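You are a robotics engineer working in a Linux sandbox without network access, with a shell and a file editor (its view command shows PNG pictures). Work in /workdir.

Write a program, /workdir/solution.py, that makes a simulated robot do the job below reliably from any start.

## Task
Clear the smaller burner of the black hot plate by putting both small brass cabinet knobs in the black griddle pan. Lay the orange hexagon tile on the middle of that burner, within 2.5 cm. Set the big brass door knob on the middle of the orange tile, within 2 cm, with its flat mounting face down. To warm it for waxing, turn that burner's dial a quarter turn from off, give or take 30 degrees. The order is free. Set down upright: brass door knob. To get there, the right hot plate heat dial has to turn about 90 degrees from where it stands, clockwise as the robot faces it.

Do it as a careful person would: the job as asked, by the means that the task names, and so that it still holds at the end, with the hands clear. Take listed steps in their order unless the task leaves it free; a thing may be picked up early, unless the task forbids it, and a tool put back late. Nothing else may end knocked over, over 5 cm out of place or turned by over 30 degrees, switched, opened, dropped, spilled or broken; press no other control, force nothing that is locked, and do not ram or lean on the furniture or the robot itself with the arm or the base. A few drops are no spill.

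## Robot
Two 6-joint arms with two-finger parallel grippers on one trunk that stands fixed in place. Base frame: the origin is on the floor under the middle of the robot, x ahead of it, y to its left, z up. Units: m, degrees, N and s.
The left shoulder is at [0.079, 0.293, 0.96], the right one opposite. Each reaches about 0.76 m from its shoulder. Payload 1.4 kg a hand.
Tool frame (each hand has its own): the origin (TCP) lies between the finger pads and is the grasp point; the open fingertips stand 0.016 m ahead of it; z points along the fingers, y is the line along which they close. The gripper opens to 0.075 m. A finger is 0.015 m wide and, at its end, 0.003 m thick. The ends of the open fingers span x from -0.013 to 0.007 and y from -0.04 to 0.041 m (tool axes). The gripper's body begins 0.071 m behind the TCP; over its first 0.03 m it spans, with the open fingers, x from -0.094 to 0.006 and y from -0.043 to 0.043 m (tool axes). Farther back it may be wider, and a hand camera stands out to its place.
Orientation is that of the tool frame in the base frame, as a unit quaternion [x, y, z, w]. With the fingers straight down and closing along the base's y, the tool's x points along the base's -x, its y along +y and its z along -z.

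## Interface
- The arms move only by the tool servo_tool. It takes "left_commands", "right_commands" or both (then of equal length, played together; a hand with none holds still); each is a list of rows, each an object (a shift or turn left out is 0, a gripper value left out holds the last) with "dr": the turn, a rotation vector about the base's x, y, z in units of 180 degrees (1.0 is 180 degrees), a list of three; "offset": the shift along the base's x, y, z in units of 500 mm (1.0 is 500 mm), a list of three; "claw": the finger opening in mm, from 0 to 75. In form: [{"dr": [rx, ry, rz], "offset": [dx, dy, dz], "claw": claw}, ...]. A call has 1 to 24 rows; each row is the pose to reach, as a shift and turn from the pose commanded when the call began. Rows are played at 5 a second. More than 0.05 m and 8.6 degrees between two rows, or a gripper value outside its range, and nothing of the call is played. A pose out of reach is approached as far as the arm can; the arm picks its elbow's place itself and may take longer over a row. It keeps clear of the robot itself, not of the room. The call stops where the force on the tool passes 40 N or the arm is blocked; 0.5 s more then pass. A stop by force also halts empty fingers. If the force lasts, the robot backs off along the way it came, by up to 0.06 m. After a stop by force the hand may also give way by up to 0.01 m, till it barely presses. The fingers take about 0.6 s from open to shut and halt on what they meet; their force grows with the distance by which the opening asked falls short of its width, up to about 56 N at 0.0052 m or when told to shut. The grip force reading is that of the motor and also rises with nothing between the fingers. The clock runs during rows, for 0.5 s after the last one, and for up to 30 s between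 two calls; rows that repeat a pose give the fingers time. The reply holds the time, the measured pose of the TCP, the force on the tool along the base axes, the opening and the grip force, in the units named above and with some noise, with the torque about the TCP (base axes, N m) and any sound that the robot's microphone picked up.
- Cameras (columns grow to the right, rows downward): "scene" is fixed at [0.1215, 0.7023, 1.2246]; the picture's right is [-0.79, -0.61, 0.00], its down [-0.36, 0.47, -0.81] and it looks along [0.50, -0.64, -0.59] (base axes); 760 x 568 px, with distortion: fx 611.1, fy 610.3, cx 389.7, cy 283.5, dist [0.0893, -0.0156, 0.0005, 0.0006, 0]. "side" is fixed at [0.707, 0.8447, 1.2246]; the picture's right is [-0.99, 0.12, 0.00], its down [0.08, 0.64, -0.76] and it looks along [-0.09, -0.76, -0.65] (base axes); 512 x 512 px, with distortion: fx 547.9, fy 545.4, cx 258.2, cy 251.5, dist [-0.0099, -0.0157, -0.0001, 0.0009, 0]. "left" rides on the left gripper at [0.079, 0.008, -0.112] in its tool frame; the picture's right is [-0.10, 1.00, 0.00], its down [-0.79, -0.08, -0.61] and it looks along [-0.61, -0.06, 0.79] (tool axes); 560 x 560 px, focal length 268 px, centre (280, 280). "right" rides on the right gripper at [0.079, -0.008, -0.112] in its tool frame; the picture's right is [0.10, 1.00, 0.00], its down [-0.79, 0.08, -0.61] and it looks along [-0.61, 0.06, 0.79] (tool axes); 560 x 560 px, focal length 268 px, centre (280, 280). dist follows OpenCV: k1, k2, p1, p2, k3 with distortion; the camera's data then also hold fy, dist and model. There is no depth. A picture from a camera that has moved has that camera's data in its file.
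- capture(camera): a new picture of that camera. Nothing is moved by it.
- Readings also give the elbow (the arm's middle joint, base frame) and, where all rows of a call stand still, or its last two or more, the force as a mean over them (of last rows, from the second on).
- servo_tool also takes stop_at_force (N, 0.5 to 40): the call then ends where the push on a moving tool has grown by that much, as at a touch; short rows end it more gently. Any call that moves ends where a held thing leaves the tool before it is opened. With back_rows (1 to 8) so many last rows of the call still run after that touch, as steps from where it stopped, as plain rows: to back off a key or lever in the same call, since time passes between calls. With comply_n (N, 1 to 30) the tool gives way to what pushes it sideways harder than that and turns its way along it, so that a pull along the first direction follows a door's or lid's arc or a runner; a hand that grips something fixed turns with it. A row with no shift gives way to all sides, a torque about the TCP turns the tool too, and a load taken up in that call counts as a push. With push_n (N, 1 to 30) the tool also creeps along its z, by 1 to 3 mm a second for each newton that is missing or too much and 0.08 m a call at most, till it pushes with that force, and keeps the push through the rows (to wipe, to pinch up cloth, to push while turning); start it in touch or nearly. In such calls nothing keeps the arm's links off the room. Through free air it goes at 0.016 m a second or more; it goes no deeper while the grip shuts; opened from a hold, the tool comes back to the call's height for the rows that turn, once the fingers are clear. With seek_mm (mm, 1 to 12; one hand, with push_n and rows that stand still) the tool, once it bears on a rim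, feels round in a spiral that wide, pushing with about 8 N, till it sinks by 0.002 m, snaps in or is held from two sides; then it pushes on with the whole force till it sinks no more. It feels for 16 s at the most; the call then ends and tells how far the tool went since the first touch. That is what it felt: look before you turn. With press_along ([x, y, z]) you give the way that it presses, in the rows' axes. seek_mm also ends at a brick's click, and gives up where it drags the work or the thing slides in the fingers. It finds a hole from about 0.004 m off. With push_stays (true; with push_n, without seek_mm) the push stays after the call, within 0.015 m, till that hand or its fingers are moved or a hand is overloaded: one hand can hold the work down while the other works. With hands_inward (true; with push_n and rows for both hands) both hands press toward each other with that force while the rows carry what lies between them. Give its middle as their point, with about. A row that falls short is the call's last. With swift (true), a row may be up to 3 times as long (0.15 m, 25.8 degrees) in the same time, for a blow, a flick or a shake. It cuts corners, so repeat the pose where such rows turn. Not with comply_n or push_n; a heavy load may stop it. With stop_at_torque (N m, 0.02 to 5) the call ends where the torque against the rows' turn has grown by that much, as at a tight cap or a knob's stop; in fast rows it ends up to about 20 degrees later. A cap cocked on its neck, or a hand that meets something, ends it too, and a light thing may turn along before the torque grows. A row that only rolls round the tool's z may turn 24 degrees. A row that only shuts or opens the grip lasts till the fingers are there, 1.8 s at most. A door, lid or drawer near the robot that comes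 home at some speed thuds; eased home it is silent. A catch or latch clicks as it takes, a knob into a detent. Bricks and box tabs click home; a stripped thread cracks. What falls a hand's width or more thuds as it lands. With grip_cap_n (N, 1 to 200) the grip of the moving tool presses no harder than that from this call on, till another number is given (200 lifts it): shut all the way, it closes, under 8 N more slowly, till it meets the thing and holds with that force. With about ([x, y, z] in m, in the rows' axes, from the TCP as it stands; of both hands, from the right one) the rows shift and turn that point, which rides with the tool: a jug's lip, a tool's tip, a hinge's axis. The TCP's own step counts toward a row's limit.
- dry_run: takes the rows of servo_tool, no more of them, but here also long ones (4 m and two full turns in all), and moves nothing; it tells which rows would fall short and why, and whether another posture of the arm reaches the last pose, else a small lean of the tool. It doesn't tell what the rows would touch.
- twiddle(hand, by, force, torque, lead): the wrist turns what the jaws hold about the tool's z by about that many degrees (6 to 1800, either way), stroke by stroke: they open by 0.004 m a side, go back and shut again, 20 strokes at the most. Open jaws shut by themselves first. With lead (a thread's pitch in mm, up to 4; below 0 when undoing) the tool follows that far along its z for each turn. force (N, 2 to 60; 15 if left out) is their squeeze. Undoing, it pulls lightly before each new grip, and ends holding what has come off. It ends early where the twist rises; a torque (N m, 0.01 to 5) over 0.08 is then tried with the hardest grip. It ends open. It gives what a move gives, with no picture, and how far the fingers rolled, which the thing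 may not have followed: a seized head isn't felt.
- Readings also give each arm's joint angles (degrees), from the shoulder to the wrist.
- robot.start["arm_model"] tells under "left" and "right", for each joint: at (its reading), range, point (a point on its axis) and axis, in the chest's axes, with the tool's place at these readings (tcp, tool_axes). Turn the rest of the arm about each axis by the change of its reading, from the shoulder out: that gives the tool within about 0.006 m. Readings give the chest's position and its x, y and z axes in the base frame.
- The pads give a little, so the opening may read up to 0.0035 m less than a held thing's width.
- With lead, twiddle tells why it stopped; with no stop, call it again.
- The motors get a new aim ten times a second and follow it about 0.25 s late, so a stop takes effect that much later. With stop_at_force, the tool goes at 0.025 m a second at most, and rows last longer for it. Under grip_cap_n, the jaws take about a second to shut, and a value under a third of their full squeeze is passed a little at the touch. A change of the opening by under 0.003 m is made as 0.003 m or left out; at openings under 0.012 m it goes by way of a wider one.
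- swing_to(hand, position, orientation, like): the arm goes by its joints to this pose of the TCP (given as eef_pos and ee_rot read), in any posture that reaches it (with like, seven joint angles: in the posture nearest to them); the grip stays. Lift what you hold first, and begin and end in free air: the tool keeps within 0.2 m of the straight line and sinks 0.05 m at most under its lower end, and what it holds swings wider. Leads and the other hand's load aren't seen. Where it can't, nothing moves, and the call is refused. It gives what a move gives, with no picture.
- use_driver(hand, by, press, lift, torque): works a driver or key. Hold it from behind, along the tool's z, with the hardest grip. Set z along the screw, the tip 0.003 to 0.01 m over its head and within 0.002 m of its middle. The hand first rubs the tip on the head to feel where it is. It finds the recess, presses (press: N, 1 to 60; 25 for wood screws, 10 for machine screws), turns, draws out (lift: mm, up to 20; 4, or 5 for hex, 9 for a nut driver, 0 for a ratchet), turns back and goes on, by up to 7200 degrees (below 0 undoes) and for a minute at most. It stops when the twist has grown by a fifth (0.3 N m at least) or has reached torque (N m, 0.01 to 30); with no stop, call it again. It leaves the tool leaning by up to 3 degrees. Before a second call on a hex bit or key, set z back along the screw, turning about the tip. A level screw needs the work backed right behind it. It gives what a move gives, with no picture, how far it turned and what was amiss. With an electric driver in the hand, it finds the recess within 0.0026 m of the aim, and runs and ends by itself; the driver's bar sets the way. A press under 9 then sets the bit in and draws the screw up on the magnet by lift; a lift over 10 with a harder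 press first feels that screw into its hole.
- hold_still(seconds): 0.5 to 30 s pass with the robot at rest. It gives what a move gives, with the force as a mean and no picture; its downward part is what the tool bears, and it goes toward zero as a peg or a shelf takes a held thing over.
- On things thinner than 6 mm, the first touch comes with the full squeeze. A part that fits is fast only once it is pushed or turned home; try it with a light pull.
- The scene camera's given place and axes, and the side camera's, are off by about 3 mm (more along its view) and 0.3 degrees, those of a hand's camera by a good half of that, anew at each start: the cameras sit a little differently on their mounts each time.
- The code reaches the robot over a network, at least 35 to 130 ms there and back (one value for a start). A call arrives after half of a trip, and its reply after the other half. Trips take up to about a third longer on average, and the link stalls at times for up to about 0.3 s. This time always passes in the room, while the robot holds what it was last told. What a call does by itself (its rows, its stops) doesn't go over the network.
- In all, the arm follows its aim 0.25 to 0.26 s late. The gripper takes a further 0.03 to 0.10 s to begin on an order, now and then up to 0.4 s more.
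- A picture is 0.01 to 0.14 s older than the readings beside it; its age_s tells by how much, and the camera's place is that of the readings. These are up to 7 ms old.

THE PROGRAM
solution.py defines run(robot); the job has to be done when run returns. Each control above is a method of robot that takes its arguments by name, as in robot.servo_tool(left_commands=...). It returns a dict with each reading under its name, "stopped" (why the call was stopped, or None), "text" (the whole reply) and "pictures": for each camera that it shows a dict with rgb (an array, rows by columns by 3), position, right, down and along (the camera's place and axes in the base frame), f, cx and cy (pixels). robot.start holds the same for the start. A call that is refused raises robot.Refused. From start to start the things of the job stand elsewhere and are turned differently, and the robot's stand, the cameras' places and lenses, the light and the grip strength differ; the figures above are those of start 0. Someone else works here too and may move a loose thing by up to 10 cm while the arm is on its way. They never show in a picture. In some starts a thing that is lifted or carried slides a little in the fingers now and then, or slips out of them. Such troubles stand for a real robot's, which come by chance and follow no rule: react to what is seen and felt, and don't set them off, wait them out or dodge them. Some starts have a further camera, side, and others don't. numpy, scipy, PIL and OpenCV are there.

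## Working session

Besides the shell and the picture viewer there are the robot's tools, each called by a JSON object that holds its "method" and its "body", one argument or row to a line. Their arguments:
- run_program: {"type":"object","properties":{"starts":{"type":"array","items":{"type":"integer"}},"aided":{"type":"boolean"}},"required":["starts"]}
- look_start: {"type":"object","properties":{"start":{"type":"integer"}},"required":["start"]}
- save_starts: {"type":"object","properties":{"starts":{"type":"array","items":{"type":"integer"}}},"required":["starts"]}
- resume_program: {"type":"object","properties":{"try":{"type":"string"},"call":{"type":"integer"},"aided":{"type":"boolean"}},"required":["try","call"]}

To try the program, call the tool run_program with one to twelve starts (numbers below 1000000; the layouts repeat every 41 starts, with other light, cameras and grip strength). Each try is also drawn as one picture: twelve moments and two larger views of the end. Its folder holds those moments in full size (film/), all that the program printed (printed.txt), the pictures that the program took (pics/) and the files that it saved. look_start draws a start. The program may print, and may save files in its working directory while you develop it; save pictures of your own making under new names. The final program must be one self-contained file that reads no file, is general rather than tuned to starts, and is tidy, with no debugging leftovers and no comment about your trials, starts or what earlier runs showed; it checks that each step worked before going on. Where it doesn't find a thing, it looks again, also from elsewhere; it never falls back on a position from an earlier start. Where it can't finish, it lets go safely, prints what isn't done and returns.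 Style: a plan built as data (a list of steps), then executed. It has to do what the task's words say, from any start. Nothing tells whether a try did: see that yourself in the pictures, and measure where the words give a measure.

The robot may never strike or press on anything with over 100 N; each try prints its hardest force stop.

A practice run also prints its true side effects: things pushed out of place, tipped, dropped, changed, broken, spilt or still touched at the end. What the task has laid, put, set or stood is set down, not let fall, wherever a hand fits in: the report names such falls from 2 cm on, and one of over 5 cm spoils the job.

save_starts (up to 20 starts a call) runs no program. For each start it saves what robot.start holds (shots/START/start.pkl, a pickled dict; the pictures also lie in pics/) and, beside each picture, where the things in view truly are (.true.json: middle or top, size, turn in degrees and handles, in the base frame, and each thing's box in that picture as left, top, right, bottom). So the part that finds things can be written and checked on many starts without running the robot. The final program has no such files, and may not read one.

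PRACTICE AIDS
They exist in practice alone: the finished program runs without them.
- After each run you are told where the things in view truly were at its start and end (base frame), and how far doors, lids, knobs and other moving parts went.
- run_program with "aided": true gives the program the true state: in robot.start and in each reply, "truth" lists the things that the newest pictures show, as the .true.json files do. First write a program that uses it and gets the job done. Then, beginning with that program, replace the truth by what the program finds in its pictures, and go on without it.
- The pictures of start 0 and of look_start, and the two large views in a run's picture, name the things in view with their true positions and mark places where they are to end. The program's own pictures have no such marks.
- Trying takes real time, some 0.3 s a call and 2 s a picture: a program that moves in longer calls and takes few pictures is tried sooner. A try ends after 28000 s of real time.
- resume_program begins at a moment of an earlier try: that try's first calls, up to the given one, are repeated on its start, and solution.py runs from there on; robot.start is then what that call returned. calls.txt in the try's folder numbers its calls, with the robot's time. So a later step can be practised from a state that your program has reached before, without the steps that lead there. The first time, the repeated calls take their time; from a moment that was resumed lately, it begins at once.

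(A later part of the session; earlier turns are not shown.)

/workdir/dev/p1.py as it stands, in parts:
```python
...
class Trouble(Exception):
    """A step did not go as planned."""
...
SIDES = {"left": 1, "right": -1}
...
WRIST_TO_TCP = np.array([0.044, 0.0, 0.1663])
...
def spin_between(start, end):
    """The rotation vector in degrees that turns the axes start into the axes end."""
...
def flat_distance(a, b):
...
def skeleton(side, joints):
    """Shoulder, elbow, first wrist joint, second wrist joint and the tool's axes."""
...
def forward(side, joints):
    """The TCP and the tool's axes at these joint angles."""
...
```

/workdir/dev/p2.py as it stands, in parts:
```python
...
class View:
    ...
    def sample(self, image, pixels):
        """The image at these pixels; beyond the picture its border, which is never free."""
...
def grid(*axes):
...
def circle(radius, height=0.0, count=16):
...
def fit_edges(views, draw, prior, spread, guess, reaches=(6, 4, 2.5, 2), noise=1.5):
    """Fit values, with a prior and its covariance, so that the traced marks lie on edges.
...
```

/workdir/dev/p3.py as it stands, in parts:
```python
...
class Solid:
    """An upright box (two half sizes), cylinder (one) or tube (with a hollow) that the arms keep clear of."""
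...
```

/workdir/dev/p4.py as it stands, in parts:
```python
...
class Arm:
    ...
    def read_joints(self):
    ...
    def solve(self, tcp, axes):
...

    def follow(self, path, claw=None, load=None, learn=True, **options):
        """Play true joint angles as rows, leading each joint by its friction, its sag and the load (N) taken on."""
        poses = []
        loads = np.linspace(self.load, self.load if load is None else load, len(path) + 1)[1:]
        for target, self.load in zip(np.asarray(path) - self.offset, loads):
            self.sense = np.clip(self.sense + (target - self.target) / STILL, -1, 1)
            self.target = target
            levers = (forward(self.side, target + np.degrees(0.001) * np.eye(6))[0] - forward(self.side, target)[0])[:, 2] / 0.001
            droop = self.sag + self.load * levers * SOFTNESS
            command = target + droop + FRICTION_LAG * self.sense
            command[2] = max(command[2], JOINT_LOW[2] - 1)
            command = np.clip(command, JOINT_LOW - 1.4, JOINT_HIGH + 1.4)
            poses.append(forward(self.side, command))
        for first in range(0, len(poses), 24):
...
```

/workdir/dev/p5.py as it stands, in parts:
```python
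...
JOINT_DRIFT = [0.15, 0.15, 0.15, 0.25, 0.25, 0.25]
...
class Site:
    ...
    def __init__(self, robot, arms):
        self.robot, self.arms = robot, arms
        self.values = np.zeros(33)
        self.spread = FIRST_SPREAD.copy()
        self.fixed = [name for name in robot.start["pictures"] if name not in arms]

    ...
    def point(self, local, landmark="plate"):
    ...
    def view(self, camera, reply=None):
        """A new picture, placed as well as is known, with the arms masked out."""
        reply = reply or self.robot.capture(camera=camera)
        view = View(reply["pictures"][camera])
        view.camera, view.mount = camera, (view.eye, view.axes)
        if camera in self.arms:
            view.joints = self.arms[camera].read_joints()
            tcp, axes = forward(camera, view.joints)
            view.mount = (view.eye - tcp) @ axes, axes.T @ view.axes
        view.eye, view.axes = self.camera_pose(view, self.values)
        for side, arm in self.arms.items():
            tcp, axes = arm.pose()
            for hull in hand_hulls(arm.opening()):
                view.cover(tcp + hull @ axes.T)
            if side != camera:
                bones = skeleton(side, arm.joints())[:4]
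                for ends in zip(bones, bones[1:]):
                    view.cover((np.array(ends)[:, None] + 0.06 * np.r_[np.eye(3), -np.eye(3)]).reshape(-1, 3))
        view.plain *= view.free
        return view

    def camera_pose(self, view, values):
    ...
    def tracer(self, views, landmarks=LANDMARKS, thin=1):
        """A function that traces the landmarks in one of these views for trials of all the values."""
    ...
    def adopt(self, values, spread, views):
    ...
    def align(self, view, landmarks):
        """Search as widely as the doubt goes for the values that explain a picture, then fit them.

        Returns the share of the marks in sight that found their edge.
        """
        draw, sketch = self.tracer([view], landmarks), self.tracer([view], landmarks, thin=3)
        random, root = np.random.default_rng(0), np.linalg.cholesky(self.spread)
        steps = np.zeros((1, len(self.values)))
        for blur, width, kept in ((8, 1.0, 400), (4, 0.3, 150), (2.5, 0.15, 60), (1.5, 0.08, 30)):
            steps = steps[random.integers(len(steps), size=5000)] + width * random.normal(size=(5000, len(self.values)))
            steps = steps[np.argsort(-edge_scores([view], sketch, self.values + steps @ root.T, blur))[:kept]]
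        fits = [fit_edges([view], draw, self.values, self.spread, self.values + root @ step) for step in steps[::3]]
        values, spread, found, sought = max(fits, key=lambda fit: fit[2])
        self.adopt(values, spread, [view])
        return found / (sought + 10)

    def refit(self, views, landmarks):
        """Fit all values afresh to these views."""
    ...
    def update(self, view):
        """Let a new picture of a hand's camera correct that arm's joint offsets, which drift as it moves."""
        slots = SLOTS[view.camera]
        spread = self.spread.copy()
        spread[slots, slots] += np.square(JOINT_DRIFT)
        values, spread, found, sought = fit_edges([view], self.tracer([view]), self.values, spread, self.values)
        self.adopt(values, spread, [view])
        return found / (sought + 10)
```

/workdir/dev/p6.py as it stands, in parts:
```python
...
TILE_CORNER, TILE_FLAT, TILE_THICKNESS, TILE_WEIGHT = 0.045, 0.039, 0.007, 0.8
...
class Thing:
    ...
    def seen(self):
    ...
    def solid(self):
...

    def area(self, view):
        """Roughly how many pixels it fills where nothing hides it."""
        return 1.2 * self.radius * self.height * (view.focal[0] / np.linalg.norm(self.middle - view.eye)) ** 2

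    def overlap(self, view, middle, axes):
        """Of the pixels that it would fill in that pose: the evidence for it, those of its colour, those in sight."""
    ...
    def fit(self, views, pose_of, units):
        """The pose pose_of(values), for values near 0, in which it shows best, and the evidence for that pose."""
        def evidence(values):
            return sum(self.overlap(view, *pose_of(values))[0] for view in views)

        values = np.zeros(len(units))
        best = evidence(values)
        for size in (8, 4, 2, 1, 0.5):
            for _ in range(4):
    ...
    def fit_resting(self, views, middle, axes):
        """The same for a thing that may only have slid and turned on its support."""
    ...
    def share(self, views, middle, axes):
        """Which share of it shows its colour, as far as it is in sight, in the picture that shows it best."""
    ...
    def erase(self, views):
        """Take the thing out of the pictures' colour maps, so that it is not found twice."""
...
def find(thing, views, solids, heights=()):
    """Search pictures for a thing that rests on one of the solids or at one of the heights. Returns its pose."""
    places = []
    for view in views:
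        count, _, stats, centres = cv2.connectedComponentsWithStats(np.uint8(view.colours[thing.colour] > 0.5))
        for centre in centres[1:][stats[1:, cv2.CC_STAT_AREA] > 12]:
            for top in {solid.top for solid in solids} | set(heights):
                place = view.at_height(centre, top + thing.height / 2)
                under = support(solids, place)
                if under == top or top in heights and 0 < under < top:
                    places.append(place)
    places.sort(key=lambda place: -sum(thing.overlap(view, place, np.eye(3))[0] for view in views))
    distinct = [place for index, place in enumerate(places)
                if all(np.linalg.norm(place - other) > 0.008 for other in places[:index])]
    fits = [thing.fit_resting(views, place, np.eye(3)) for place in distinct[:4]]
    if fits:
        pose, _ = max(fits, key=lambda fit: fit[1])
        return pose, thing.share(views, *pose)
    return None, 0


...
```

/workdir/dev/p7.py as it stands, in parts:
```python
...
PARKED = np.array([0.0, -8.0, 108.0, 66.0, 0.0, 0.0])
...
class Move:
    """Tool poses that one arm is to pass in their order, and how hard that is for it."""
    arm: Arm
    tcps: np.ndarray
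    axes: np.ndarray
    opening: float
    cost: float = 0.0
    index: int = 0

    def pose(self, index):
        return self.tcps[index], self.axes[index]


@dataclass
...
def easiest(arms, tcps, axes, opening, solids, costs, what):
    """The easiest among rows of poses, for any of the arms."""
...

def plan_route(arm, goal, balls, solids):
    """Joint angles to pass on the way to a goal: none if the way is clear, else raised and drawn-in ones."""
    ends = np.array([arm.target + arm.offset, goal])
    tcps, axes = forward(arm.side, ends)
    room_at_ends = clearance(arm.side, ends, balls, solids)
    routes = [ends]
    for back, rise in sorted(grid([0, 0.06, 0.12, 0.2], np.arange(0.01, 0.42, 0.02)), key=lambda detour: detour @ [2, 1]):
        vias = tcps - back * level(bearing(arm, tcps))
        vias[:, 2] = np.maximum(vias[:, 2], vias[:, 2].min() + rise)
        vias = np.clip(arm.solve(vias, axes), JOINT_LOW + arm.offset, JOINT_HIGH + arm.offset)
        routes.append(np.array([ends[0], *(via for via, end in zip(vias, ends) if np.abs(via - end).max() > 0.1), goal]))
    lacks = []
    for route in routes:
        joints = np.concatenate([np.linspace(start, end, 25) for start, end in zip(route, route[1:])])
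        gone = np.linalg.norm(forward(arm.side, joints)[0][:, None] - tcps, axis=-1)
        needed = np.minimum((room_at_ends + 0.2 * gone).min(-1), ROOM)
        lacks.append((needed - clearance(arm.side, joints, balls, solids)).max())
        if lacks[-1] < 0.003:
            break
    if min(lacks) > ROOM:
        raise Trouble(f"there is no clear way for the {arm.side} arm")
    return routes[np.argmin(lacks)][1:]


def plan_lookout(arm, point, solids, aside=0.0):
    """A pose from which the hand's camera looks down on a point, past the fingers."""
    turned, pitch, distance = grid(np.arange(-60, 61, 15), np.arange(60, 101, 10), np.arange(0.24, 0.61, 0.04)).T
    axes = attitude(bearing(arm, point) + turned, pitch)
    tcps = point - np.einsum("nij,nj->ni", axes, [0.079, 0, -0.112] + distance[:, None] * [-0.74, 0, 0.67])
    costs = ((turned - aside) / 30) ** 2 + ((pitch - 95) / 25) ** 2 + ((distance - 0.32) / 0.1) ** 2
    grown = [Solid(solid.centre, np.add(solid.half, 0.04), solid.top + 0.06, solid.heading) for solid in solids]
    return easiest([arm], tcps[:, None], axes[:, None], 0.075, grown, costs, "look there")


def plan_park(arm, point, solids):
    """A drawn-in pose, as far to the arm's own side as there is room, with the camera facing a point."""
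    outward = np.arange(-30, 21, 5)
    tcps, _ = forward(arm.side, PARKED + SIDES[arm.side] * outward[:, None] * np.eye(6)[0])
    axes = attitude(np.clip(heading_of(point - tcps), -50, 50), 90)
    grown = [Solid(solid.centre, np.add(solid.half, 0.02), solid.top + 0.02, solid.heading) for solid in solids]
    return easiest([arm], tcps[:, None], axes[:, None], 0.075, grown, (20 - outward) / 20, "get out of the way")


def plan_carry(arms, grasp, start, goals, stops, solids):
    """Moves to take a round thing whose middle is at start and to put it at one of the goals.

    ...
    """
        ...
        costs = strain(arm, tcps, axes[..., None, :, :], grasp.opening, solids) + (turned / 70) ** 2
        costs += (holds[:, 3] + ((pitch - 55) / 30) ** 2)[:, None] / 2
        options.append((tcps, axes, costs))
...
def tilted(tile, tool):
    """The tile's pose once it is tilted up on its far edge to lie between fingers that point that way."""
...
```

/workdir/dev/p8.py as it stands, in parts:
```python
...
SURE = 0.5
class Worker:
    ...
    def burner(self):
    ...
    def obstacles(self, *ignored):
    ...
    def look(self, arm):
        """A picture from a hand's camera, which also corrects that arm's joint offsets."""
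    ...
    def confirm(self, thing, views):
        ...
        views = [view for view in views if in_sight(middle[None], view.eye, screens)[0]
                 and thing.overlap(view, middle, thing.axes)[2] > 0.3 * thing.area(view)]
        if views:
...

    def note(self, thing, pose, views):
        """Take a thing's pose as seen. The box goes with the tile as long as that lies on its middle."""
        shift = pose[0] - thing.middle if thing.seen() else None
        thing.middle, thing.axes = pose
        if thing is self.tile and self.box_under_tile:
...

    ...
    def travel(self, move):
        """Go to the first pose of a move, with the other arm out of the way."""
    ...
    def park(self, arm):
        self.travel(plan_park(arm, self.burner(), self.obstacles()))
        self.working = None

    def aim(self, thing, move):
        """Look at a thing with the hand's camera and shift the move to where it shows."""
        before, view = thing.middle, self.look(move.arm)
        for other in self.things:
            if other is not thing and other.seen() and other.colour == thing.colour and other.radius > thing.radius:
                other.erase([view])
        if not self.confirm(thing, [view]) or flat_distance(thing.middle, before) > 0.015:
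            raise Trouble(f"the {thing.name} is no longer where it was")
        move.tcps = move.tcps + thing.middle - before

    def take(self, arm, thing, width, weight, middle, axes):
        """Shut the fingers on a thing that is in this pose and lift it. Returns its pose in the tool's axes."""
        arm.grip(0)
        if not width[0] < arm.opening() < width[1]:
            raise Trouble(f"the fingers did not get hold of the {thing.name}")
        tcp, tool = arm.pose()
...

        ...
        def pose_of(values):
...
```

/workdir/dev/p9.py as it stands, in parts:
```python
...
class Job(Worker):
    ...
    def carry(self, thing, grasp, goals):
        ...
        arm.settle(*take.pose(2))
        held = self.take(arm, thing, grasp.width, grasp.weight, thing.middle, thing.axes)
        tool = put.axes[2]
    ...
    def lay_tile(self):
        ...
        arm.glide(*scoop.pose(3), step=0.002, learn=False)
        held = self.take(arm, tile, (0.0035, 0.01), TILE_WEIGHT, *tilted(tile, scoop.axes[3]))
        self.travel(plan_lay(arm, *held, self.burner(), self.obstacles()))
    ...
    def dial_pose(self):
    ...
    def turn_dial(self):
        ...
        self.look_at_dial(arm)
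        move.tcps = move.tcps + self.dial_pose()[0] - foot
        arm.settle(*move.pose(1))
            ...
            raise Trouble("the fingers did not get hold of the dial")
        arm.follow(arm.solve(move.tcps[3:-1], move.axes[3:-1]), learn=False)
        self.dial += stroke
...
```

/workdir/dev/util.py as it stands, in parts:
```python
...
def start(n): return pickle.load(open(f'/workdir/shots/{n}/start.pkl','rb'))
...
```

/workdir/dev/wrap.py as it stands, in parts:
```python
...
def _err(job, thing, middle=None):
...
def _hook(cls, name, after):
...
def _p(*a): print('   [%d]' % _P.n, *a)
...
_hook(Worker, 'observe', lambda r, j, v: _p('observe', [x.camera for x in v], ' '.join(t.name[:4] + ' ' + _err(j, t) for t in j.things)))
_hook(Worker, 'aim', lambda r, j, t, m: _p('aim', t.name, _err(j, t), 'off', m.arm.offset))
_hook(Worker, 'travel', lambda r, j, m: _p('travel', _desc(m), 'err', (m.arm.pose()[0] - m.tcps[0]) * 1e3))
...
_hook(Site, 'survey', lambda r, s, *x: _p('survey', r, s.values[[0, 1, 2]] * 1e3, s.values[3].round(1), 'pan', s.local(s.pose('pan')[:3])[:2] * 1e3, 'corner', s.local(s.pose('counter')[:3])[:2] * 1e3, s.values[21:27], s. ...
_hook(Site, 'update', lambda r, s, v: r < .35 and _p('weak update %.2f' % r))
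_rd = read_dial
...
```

View /workdir/runs/016_start0/film.png

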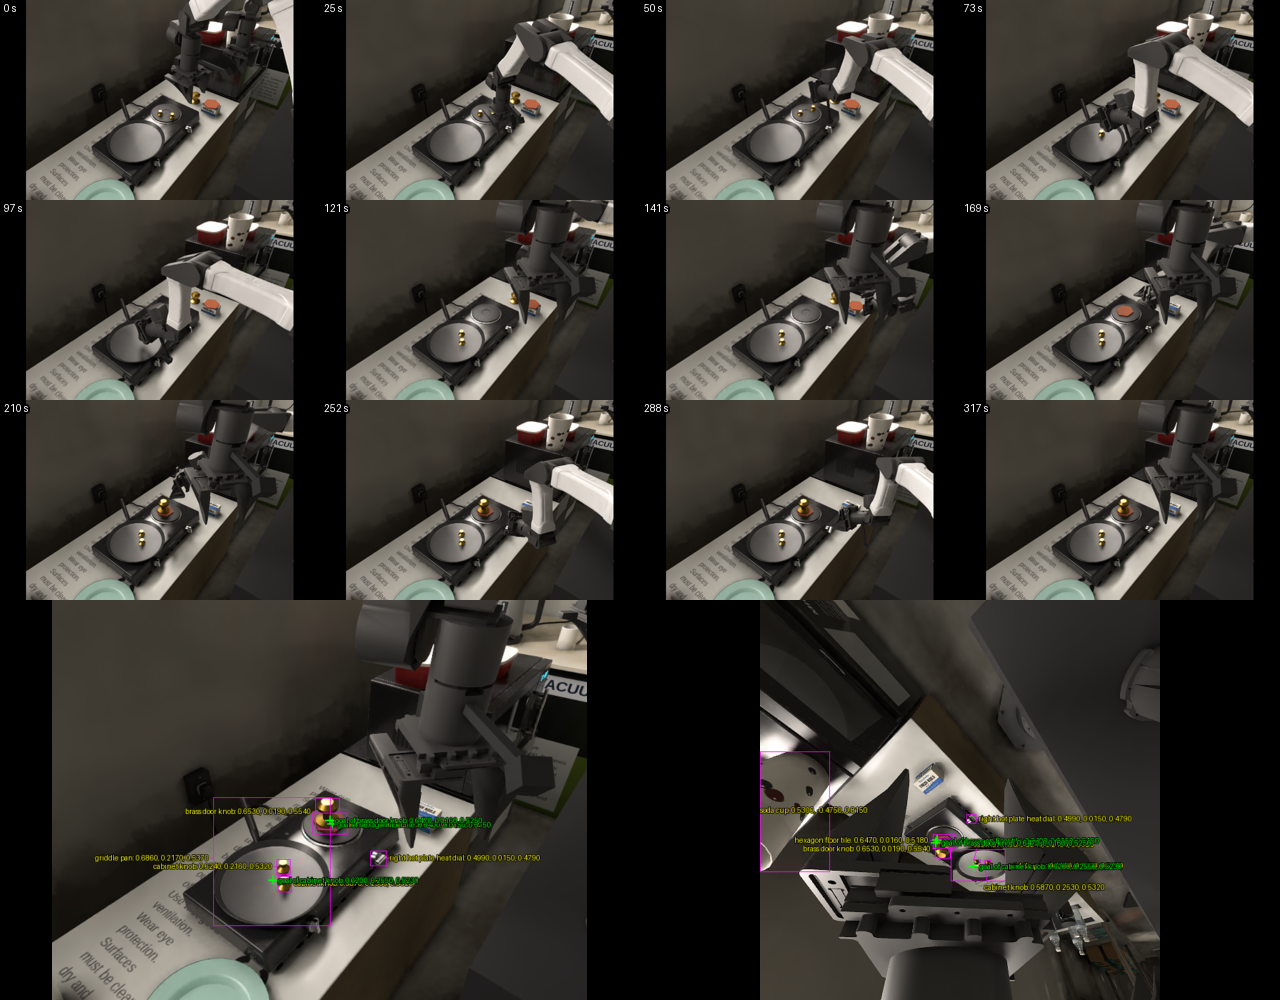

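```bash
cd /workdir/dev; python - <<'E'
from util import *
import collections
print(collections.Counter(tuple(np.round(start(n)['pictures'][c]['position'],1).tolist())+(c,) for n in range(60) for c in ('scene','side') if c in start(n)['pictures']))
E
python - <<'E'
s=open('p4.py').read()
old='''        poses = []
        loads = np.linspace(self.load, self.load if load is None else load, len(path) + 1)[1:]
        for target, self.load in zip(np.asarray(path) - self.offset, loads):
'''
new='''        path, poses = self.short_rows(np.asarray(path) - self.offset), []
        loads = np.linspace(self.load, self.load if load is None else load, len(path) + 1)[1:]
        for target, self.load in zip(path, loads):
'''
assert old in s
s=s.replace(old,new)
s=s.replace('''    def follow(self''','''    def short_rows(self, path):
        """The same path, with further rows where a step would be too long."""
        path = np.r_[[self.target], path]
        tcp, axes = forward(self.side, path)
        lengths = np.maximum(np.linalg.norm(np.diff(tcp, axis=0), axis=1) / 0.036,
                             np.linalg.norm(spin_between(axes[:-1], axes[1:]), axis=1) / 7)
        return np.concatenate([np.linspace(start, end, int(length) + 2)[1:] for start, end, length in zip(path, path[1:], lengths)])

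    def follow(self''')
open('p4.py','w').write(s)

s=open('p5.py').read()
s=s.replace('''        spread[slots, slots] += np.square(JOINT_DRIFT)
''','''        moved = np.abs(view.joints - self.last_looked[view.camera]).max()
        spread[slots, slots] += np.square(JOINT_DRIFT) * (0.5 + min(moved / 10, 5))
''')
s=s.replace('''        view.eye, view.axes = self.camera_pose(view, self.values)
        for side, arm''','''        view.eye, view.axes = self.camera_pose(view, self.values)
        for side, arm''')
s=s.replace('''        self.adopt(values, spread, [view])
        return found / (sought + 10)

    def refit''','''        self.adopt(values, spread, [view])
        return found / (sought + 10)

    def refit''')
s=s.replace('''        self.fixed = [name''','''        self.last_looked = {side: arm.read_joints() for side, arm in arms.items()}
        self.fixed = [name''')
a=s.index("        values, spread, found, sought = fit_edges([view], self.tracer([view]), self.values")
s=s[:a]+"        self.last_looked[view.camera] = view.joints\n"+s[a:]
open('p5.py','w').write(s)

s=open('p6.py').read()
s=s.replace('''        def evidence(values):
            return sum(self.overlap(view, *pose_of(values))[0] for view in views)

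        values = np.zeros(len(units))
''','''        def evidence(values):
            return sum(self.overlap(view, *pose_of(values))[0] / area for view, area in zip(views, areas))

        values = np.zeros(len(units))
        areas = [self.area(view, pose_of(values)[0]) for view in views]
''')
s=s.replace('''    def area(self, view):''','''    def area(self, view, middle):''').replace("np.linalg.norm(self.middle - view.eye)) ** 2","np.linalg.norm(middle - view.eye)) ** 2")
s=s.replace("places.sort(key=lambda place: -sum(thing.overlap(view, place, np.eye(3))[0] for view in views))","places.sort(key=lambda place: -sum(thing.overlap(view, place, np.eye(3))[0] / thing.area(view, place) for view in views))")
open('p6.py','w').write(s)

s=open('p7.py').read()
a=s.index('def plan_park('); b=s.index('def plan_carry(')
s=s[:a]+'''def plan_park(arm, points, eyes, solids):
    """A drawn-in pose that hides these points as little as can be from the eyes of the fixed cameras."""
    outward, raised = grid(np.arange(-30, 41, 10), [0, 10, 20]).T
    joints = PARKED + np.outer(SIDES[arm.side] * outward, np.eye(6)[0]) + np.outer(raised, [0, -1, 0, 1, 0, 0])
    _, elbow, wrist, knuckle, axes = skeleton(arm.side, joints)
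    tcps = knuckle + axes @ WRIST_TO_TCP
    parts = np.stack([elbow, (elbow + wrist) / 2, wrist, knuckle, tcps - 0.09 * axes[..., 2], tcps], 1)
    sights = np.concatenate([np.linspace(eye, points, 40) for eye in eyes], axis=1)
    gaps = np.linalg.norm(parts[:, :, None, None] - sights, axis=-1).min((1, 2))
    costs = 10 * np.clip((0.11 - gaps) / 0.05, 0, 1).mean(1) + (np.abs(outward - 15) + raised) / 50
    return easiest([arm], tcps[:, None], axes[:, None], 0.075, grown(solids, 0.02, 0.02), costs, "get out of the way")


'''+s[b:]
s=s.replace('''    grown = [Solid(solid.centre, np.add(solid.half, 0.04), solid.top + 0.06, solid.heading) for solid in solids]
    return easiest([arm], tcps[:, None], axes[:, None], 0.075, grown, costs, "look there")''','''    return easiest([arm], tcps[:, None], axes[:, None], 0.075, grown(solids, 0.04, 0.06), costs, "look there")''')
s=s.replace('''def plan_route(''','''def grown(solids, wider, higher):
    return [Solid(solid.centre, np.add(solid.half, wider), solid.top + higher, solid.heading) for solid in solids]


def plan_route(''')
s=s.replace("((pitch - 55) / 30) ** 2)[:, None] / 2","((pitch - 55) / 22) ** 2)[:, None] / 2")
open('p7.py','w').write(s)

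s=open('p8.py').read()
s=s.replace("0.3 * thing.area(view)]","0.3 * thing.area(view, middle)]")
s=s.replace('''        self.travel(plan_park(arm, self.burner(), self.obstacles()))
''','''        watched = self.site.point(grid([-0.16, -0.08, 0.0], [-0.28, -0.2, -0.1, 0.0, 0.1, 0.24], [0.06]))
        eyes = [self.robot.start["pictures"][camera]["position"] for camera in self.site.fixed]
        self.travel(plan_park(arm, watched, eyes, self.obstacles()))
''')
a=s.index('    def aim('); b=s.index('    def take(')
s=s[:a]+'''    def aim(self, thing, move):
        """Check with the hand's camera that a thing is still there, and shift the move by what the hand is off."""
        view = self.look(move.arm)
        for other in self.things:
            if other.seen() and other.colour == thing.colour and other.radius > thing.radius:
                other.erase([view])
        across = np.linalg.svd([thing.middle - view.eye])[2][1:]
        (middle, axes), _ = thing.fit([view], lambda values: (thing.middle + values @ across, thing.axes), [0.001, 0.001])
        resting, _ = thing.fit_resting([view], thing.middle, thing.axes)
        if (thing.share([view], middle, axes) < SURE or np.linalg.norm(middle - thing.middle) > 0.01
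                or flat_distance(resting[0], thing.middle) > 0.025):
            raise Trouble(f"the {thing.name} is no longer where it was")
        move.shift = middle - thing.middle

'''+s[b:]
s=s.replace('''        shift = pose[0] - thing.middle if thing.seen() else None
''','''        shift = pose[0] - thing.middle if thing.seen() else None
''')
open('p8.py','w').write(s)

s=open('p7.py').read()
s=s.replace('''    index: int = 0

    def pose(self, index):
        return self.tcps[index], self.axes[index]
''','''    index: int = 0
    shift: np.ndarray = 0.0

    def pose(self, index):
        return self.tcps[index] + self.shift, self.axes[index]
''')
open('p7.py','w').write(s)

s=open('p9.py').read()
s=s.replace("grasp.weight, thing.middle, thing.axes)","grasp.weight, thing.middle + take.shift, thing.axes)")
s=s.replace("held = self.take(arm, tile, (0.0035, 0.01), TILE_WEIGHT, *tilted(tile, scoop.axes[3]))","middle, axes = tilted(tile, scoop.axes[3])\n        held = self.take(arm, tile, (0.0035, 0.01), TILE_WEIGHT, middle + scoop.shift, axes)")
s=s.replace("move.tcps = move.tcps + self.dial_pose()[0] - foot","move.shift = self.dial_pose()[0] - foot")
s=s.replace("arm.follow(arm.solve(move.tcps[3:-1], move.axes[3:-1]), learn=False)","arm.follow(arm.solve(*move.pose(np.s_[3:-1])), learn=False)")
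open('p9.py','w').write(s)

s=open('wrap.py').read()
s=s.replace("_p('aim', t.name, _err(j, t), 'off', m.arm.offset)","_p('aim', t.name, _err(j, t), 'shift', m.shift * 1e3, 'off', m.arm.offset)")
s=s.replace("_hook(Site, 'update', lambda r, s, v: r < .35 and _p('weak update %.2f' % r))",'''def _upd(r, s, v):
    if r < .3: _p('weak update %.2f' % r)
    im = cv2.resize((255 * (v.rgb / 255.) ** .6 * (.6 + .4 * v.free[..., None])).astype(np.uint8), None, fx=1.5, fy=1.5, interpolation=cv2.INTER_CUBIC)
    P = s.tracer([v])(v, s.values[None])[0, :, :2]
    for u in P[v.sample(v.free, P) > 0]: cv2.circle(im, tuple(((u + .5) * 1.5).astype(int)), 1, (0, 255, 0), -1)
    cv2.imwrite('v%03d.jpg' % _P.n, im[::-1, ::-1, ::-1])
_hook(Site, 'update', _upd)''')
open('wrap.py','w').write(s)
E
./mk.sh
```

```text
Counter({(0.7, -0.7, 1.3, 'side'): 3, (0.1, 0.7, 1.2, 'scene'): 2, (0.9, -0.5, 1.4, 'scene'): 2, (0.7, -0.5, 1.5, 'side'): 2, (0.9, 0.7, 1.3, 'scene'): 2, (0.8, -0.6, 1.4, 'side'): 2, (1.0, -0.4, 1.4, 'scene'): 2, (0.3, 0.9, 1.1, 'scene'): 2, (0.7, 0.7, 1.4, 'scene'): 2, (0.7, 0.8, 1.2, 'side'): 1, (0.4, -0.9, 1.3, 'scene'): 1, (1.1, -0.1, 1.2, 'side'): 1, (0.9, 0.8, 1.1, 'scene'): 1, (0.8, -0.6, 1.3, 'side'): 1, (0.8, 0.7, 1.4, 'scene'): 1, (1.0, -0.3, 1.4, 'side'): 1, (0.6, 0.6, 1.4, 'side'): 1, (0.5, 1.0, 1.6, 'scene'): 1, (0.6, -0.6, 1.4, 'side'): 1, (0.7, -0.7, 1.3, 'scene'): 1, (0.8, 0.7, 1.3, 'side'): 1, (0.7, 0.6, 1.4, 'side'): 1, (0.8, -0.6, 1.4, 'scene'): 1, (0.9, 0.4, 1.4, 'side'): 1, (0.4, 0.8, 1.4, 'scene'): 1, (0.6, -0.5, 1.4, 'side'): 1, (0.8, 0.5, 1.5, 'scene'): 1, (0.8, 1.0, 1.5, 'scene'): 1, (0.1, -0.6, 1.2, 'side'): 1, (0.7, -0.4, 1.4, 'scene'): 1, (0.3, 1.0, 1.1, 'side'): 1, (0.3, 0.8, 1.3, 'scene'): 1, (0.1, 1.5, 1.6, 'side'): 1, (0.9, -0.5, 1.3, 'side'):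 1, (0.6, 0.9, 1.2, 'scene'): 1, (0.8, -0.5, 1.3, 'side'): 1, (0.3, 0.8, 1.2, 'scene'): 1, (0.7, 0.6, 1.5, 'scene'): 1, (0.5, 1.1, 1.5, 'scene'): 1, (1.0, -0.9, 1.5, 'side'): 1, (0.9, 0.6, 1.4, 'scene'): 1, (0.9, -0.4, 1.4, 'side'): 1, (0.5, 0.9, 1.2, 'scene'): 1, (1.0, -0.5, 1.2, 'side'): 1, (0.7, 0.7, 1.4, 'side'): 1, (-0.1, 0.9, 1.3, 'scene'): 1, (0.9, 0.6, 1.4, 'side'): 1, (0.9, 0.7, 1.1, 'scene'): 1, (0.9, -0.3, 1.4, 'scene'): 1, (0.7, 1.0, 1.3, 'side'): 1, (1.0, 0.8, 1.3, 'scene'): 1, (0.2, 0.8, 1.3, 'side'): 1, (0.9, -0.5, 1.3, 'scene'): 1, (0.7, 0.8, 1.3, 'side'): 1, (0.6, 0.8, 1.3, 'scene'): 1, (0.0, 0.7, 1.1, 'side'): 1, (1.1, 0.1, 1.3, 'scene'): 1, (0.3, -1.2, 1.7, 'side'): 1, (0.7, 0.6, 1.4, 'scene'): 1, (0.9, -0.6, 1.3, 'side'): 1, (0.7, 0.9, 1.1, 'scene'): 1, (0.1, 0.6, 1.3, 'side'): 1, (0.7, 0.9, 1.6, 'scene'): 1, (1.0, -0.6, 1.3, 'side'): 1, (0.7, -0.6, 1.3, 'scene'): 1, (0.5, 0.8, 1.3, 'side'): 1, (0.8, -0.5, 1.4, 'scene'): 1, (-0.0, 1.4, 1.5, 'side'): 1, (0.6, -0.6, 1.4, 'scene'): 1, (0.8, 0.5, 1.4, 'side'): 1, (0.1, 0.6, 1.2, 'scene'): 1, (0.8, -0.7, 1.2, 'side'): 1, (0.7, 0.4, 1.3, 'scene'): 1, (1.4, 0.3, 1.5, 'side'): 1, (0.9, 1.0, 2.1, 'side'): 1, (0.1, 0.7, 1.3, 'scene'): 1, (1.0, 0.8, 1.2, 'side'): 1, (0.8, 0.8, 1.3, 'scene'): 1, (0.8, -0.4, 1.3, 'side'): 1, (1.0, 0.7, 1.2, 'scene'): 1, (1.0, -0.7, 1.7, 'side'): 1, (1.0, -0.6, 1.3, 'scene'): 1, (0.7, 0.6, 1.5, 'side'): 1, (1.2, 0.1, 1.1, 'scene'): 1, (0.8, -0.2, 1.4, 'side'): 1, (0.6, 0.6, 1.4, 'scene'): 1, (0.7, -0.5, 1.4, 'side'): 1, (-0.1, 1.4, 1.6, 'scene'): 1, (0.5, 0.9, 1.2, 'side'): 1, (0.5, 0.7, 1.4, 'scene'): 1, (1.0, -0.7, 1.6, 'side'): 1, (0.9, 0.5, 1.4, 'scene'): 1, (0.9, -0.7, 1.2, 'side'): 1, (0.5, 0.7, 1.2, 'scene'): 1, (0.0, -0.7, 1.2, 'side'): 1, (0.5, 0.9, 1.3, 'scene'): 1, (1.0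, 1.4, 1.7, 'side'): 1, (0.0, -0.6, 1.1, 'side'): 1, (0.2, 0.8, 1.1, 'scene'): 1, (0.6, 1.6, 1.5, 'side'): 1, (0.1, 0.9, 1.2, 'scene'): 1, (1.0, -0.4, 1.2, 'side'): 1, (0.1, -0.6, 1.1, 'side'): 1, (1.0, -0.3, 1.5, 'scene'): 1, (0.7, 0.7, 1.5, 'side'): 1, (0.1, 1.1, 1.4, 'scene'): 1, (0.8, -0.6, 1.2, 'side'): 1, (0.8, 0.6, 1.4, 'scene'): 1, (0.8, -0.5, 1.4, 'side'): 1, (0.6, 0.7, 1.4, 'side'): 1})
1597 ../solution.py
```

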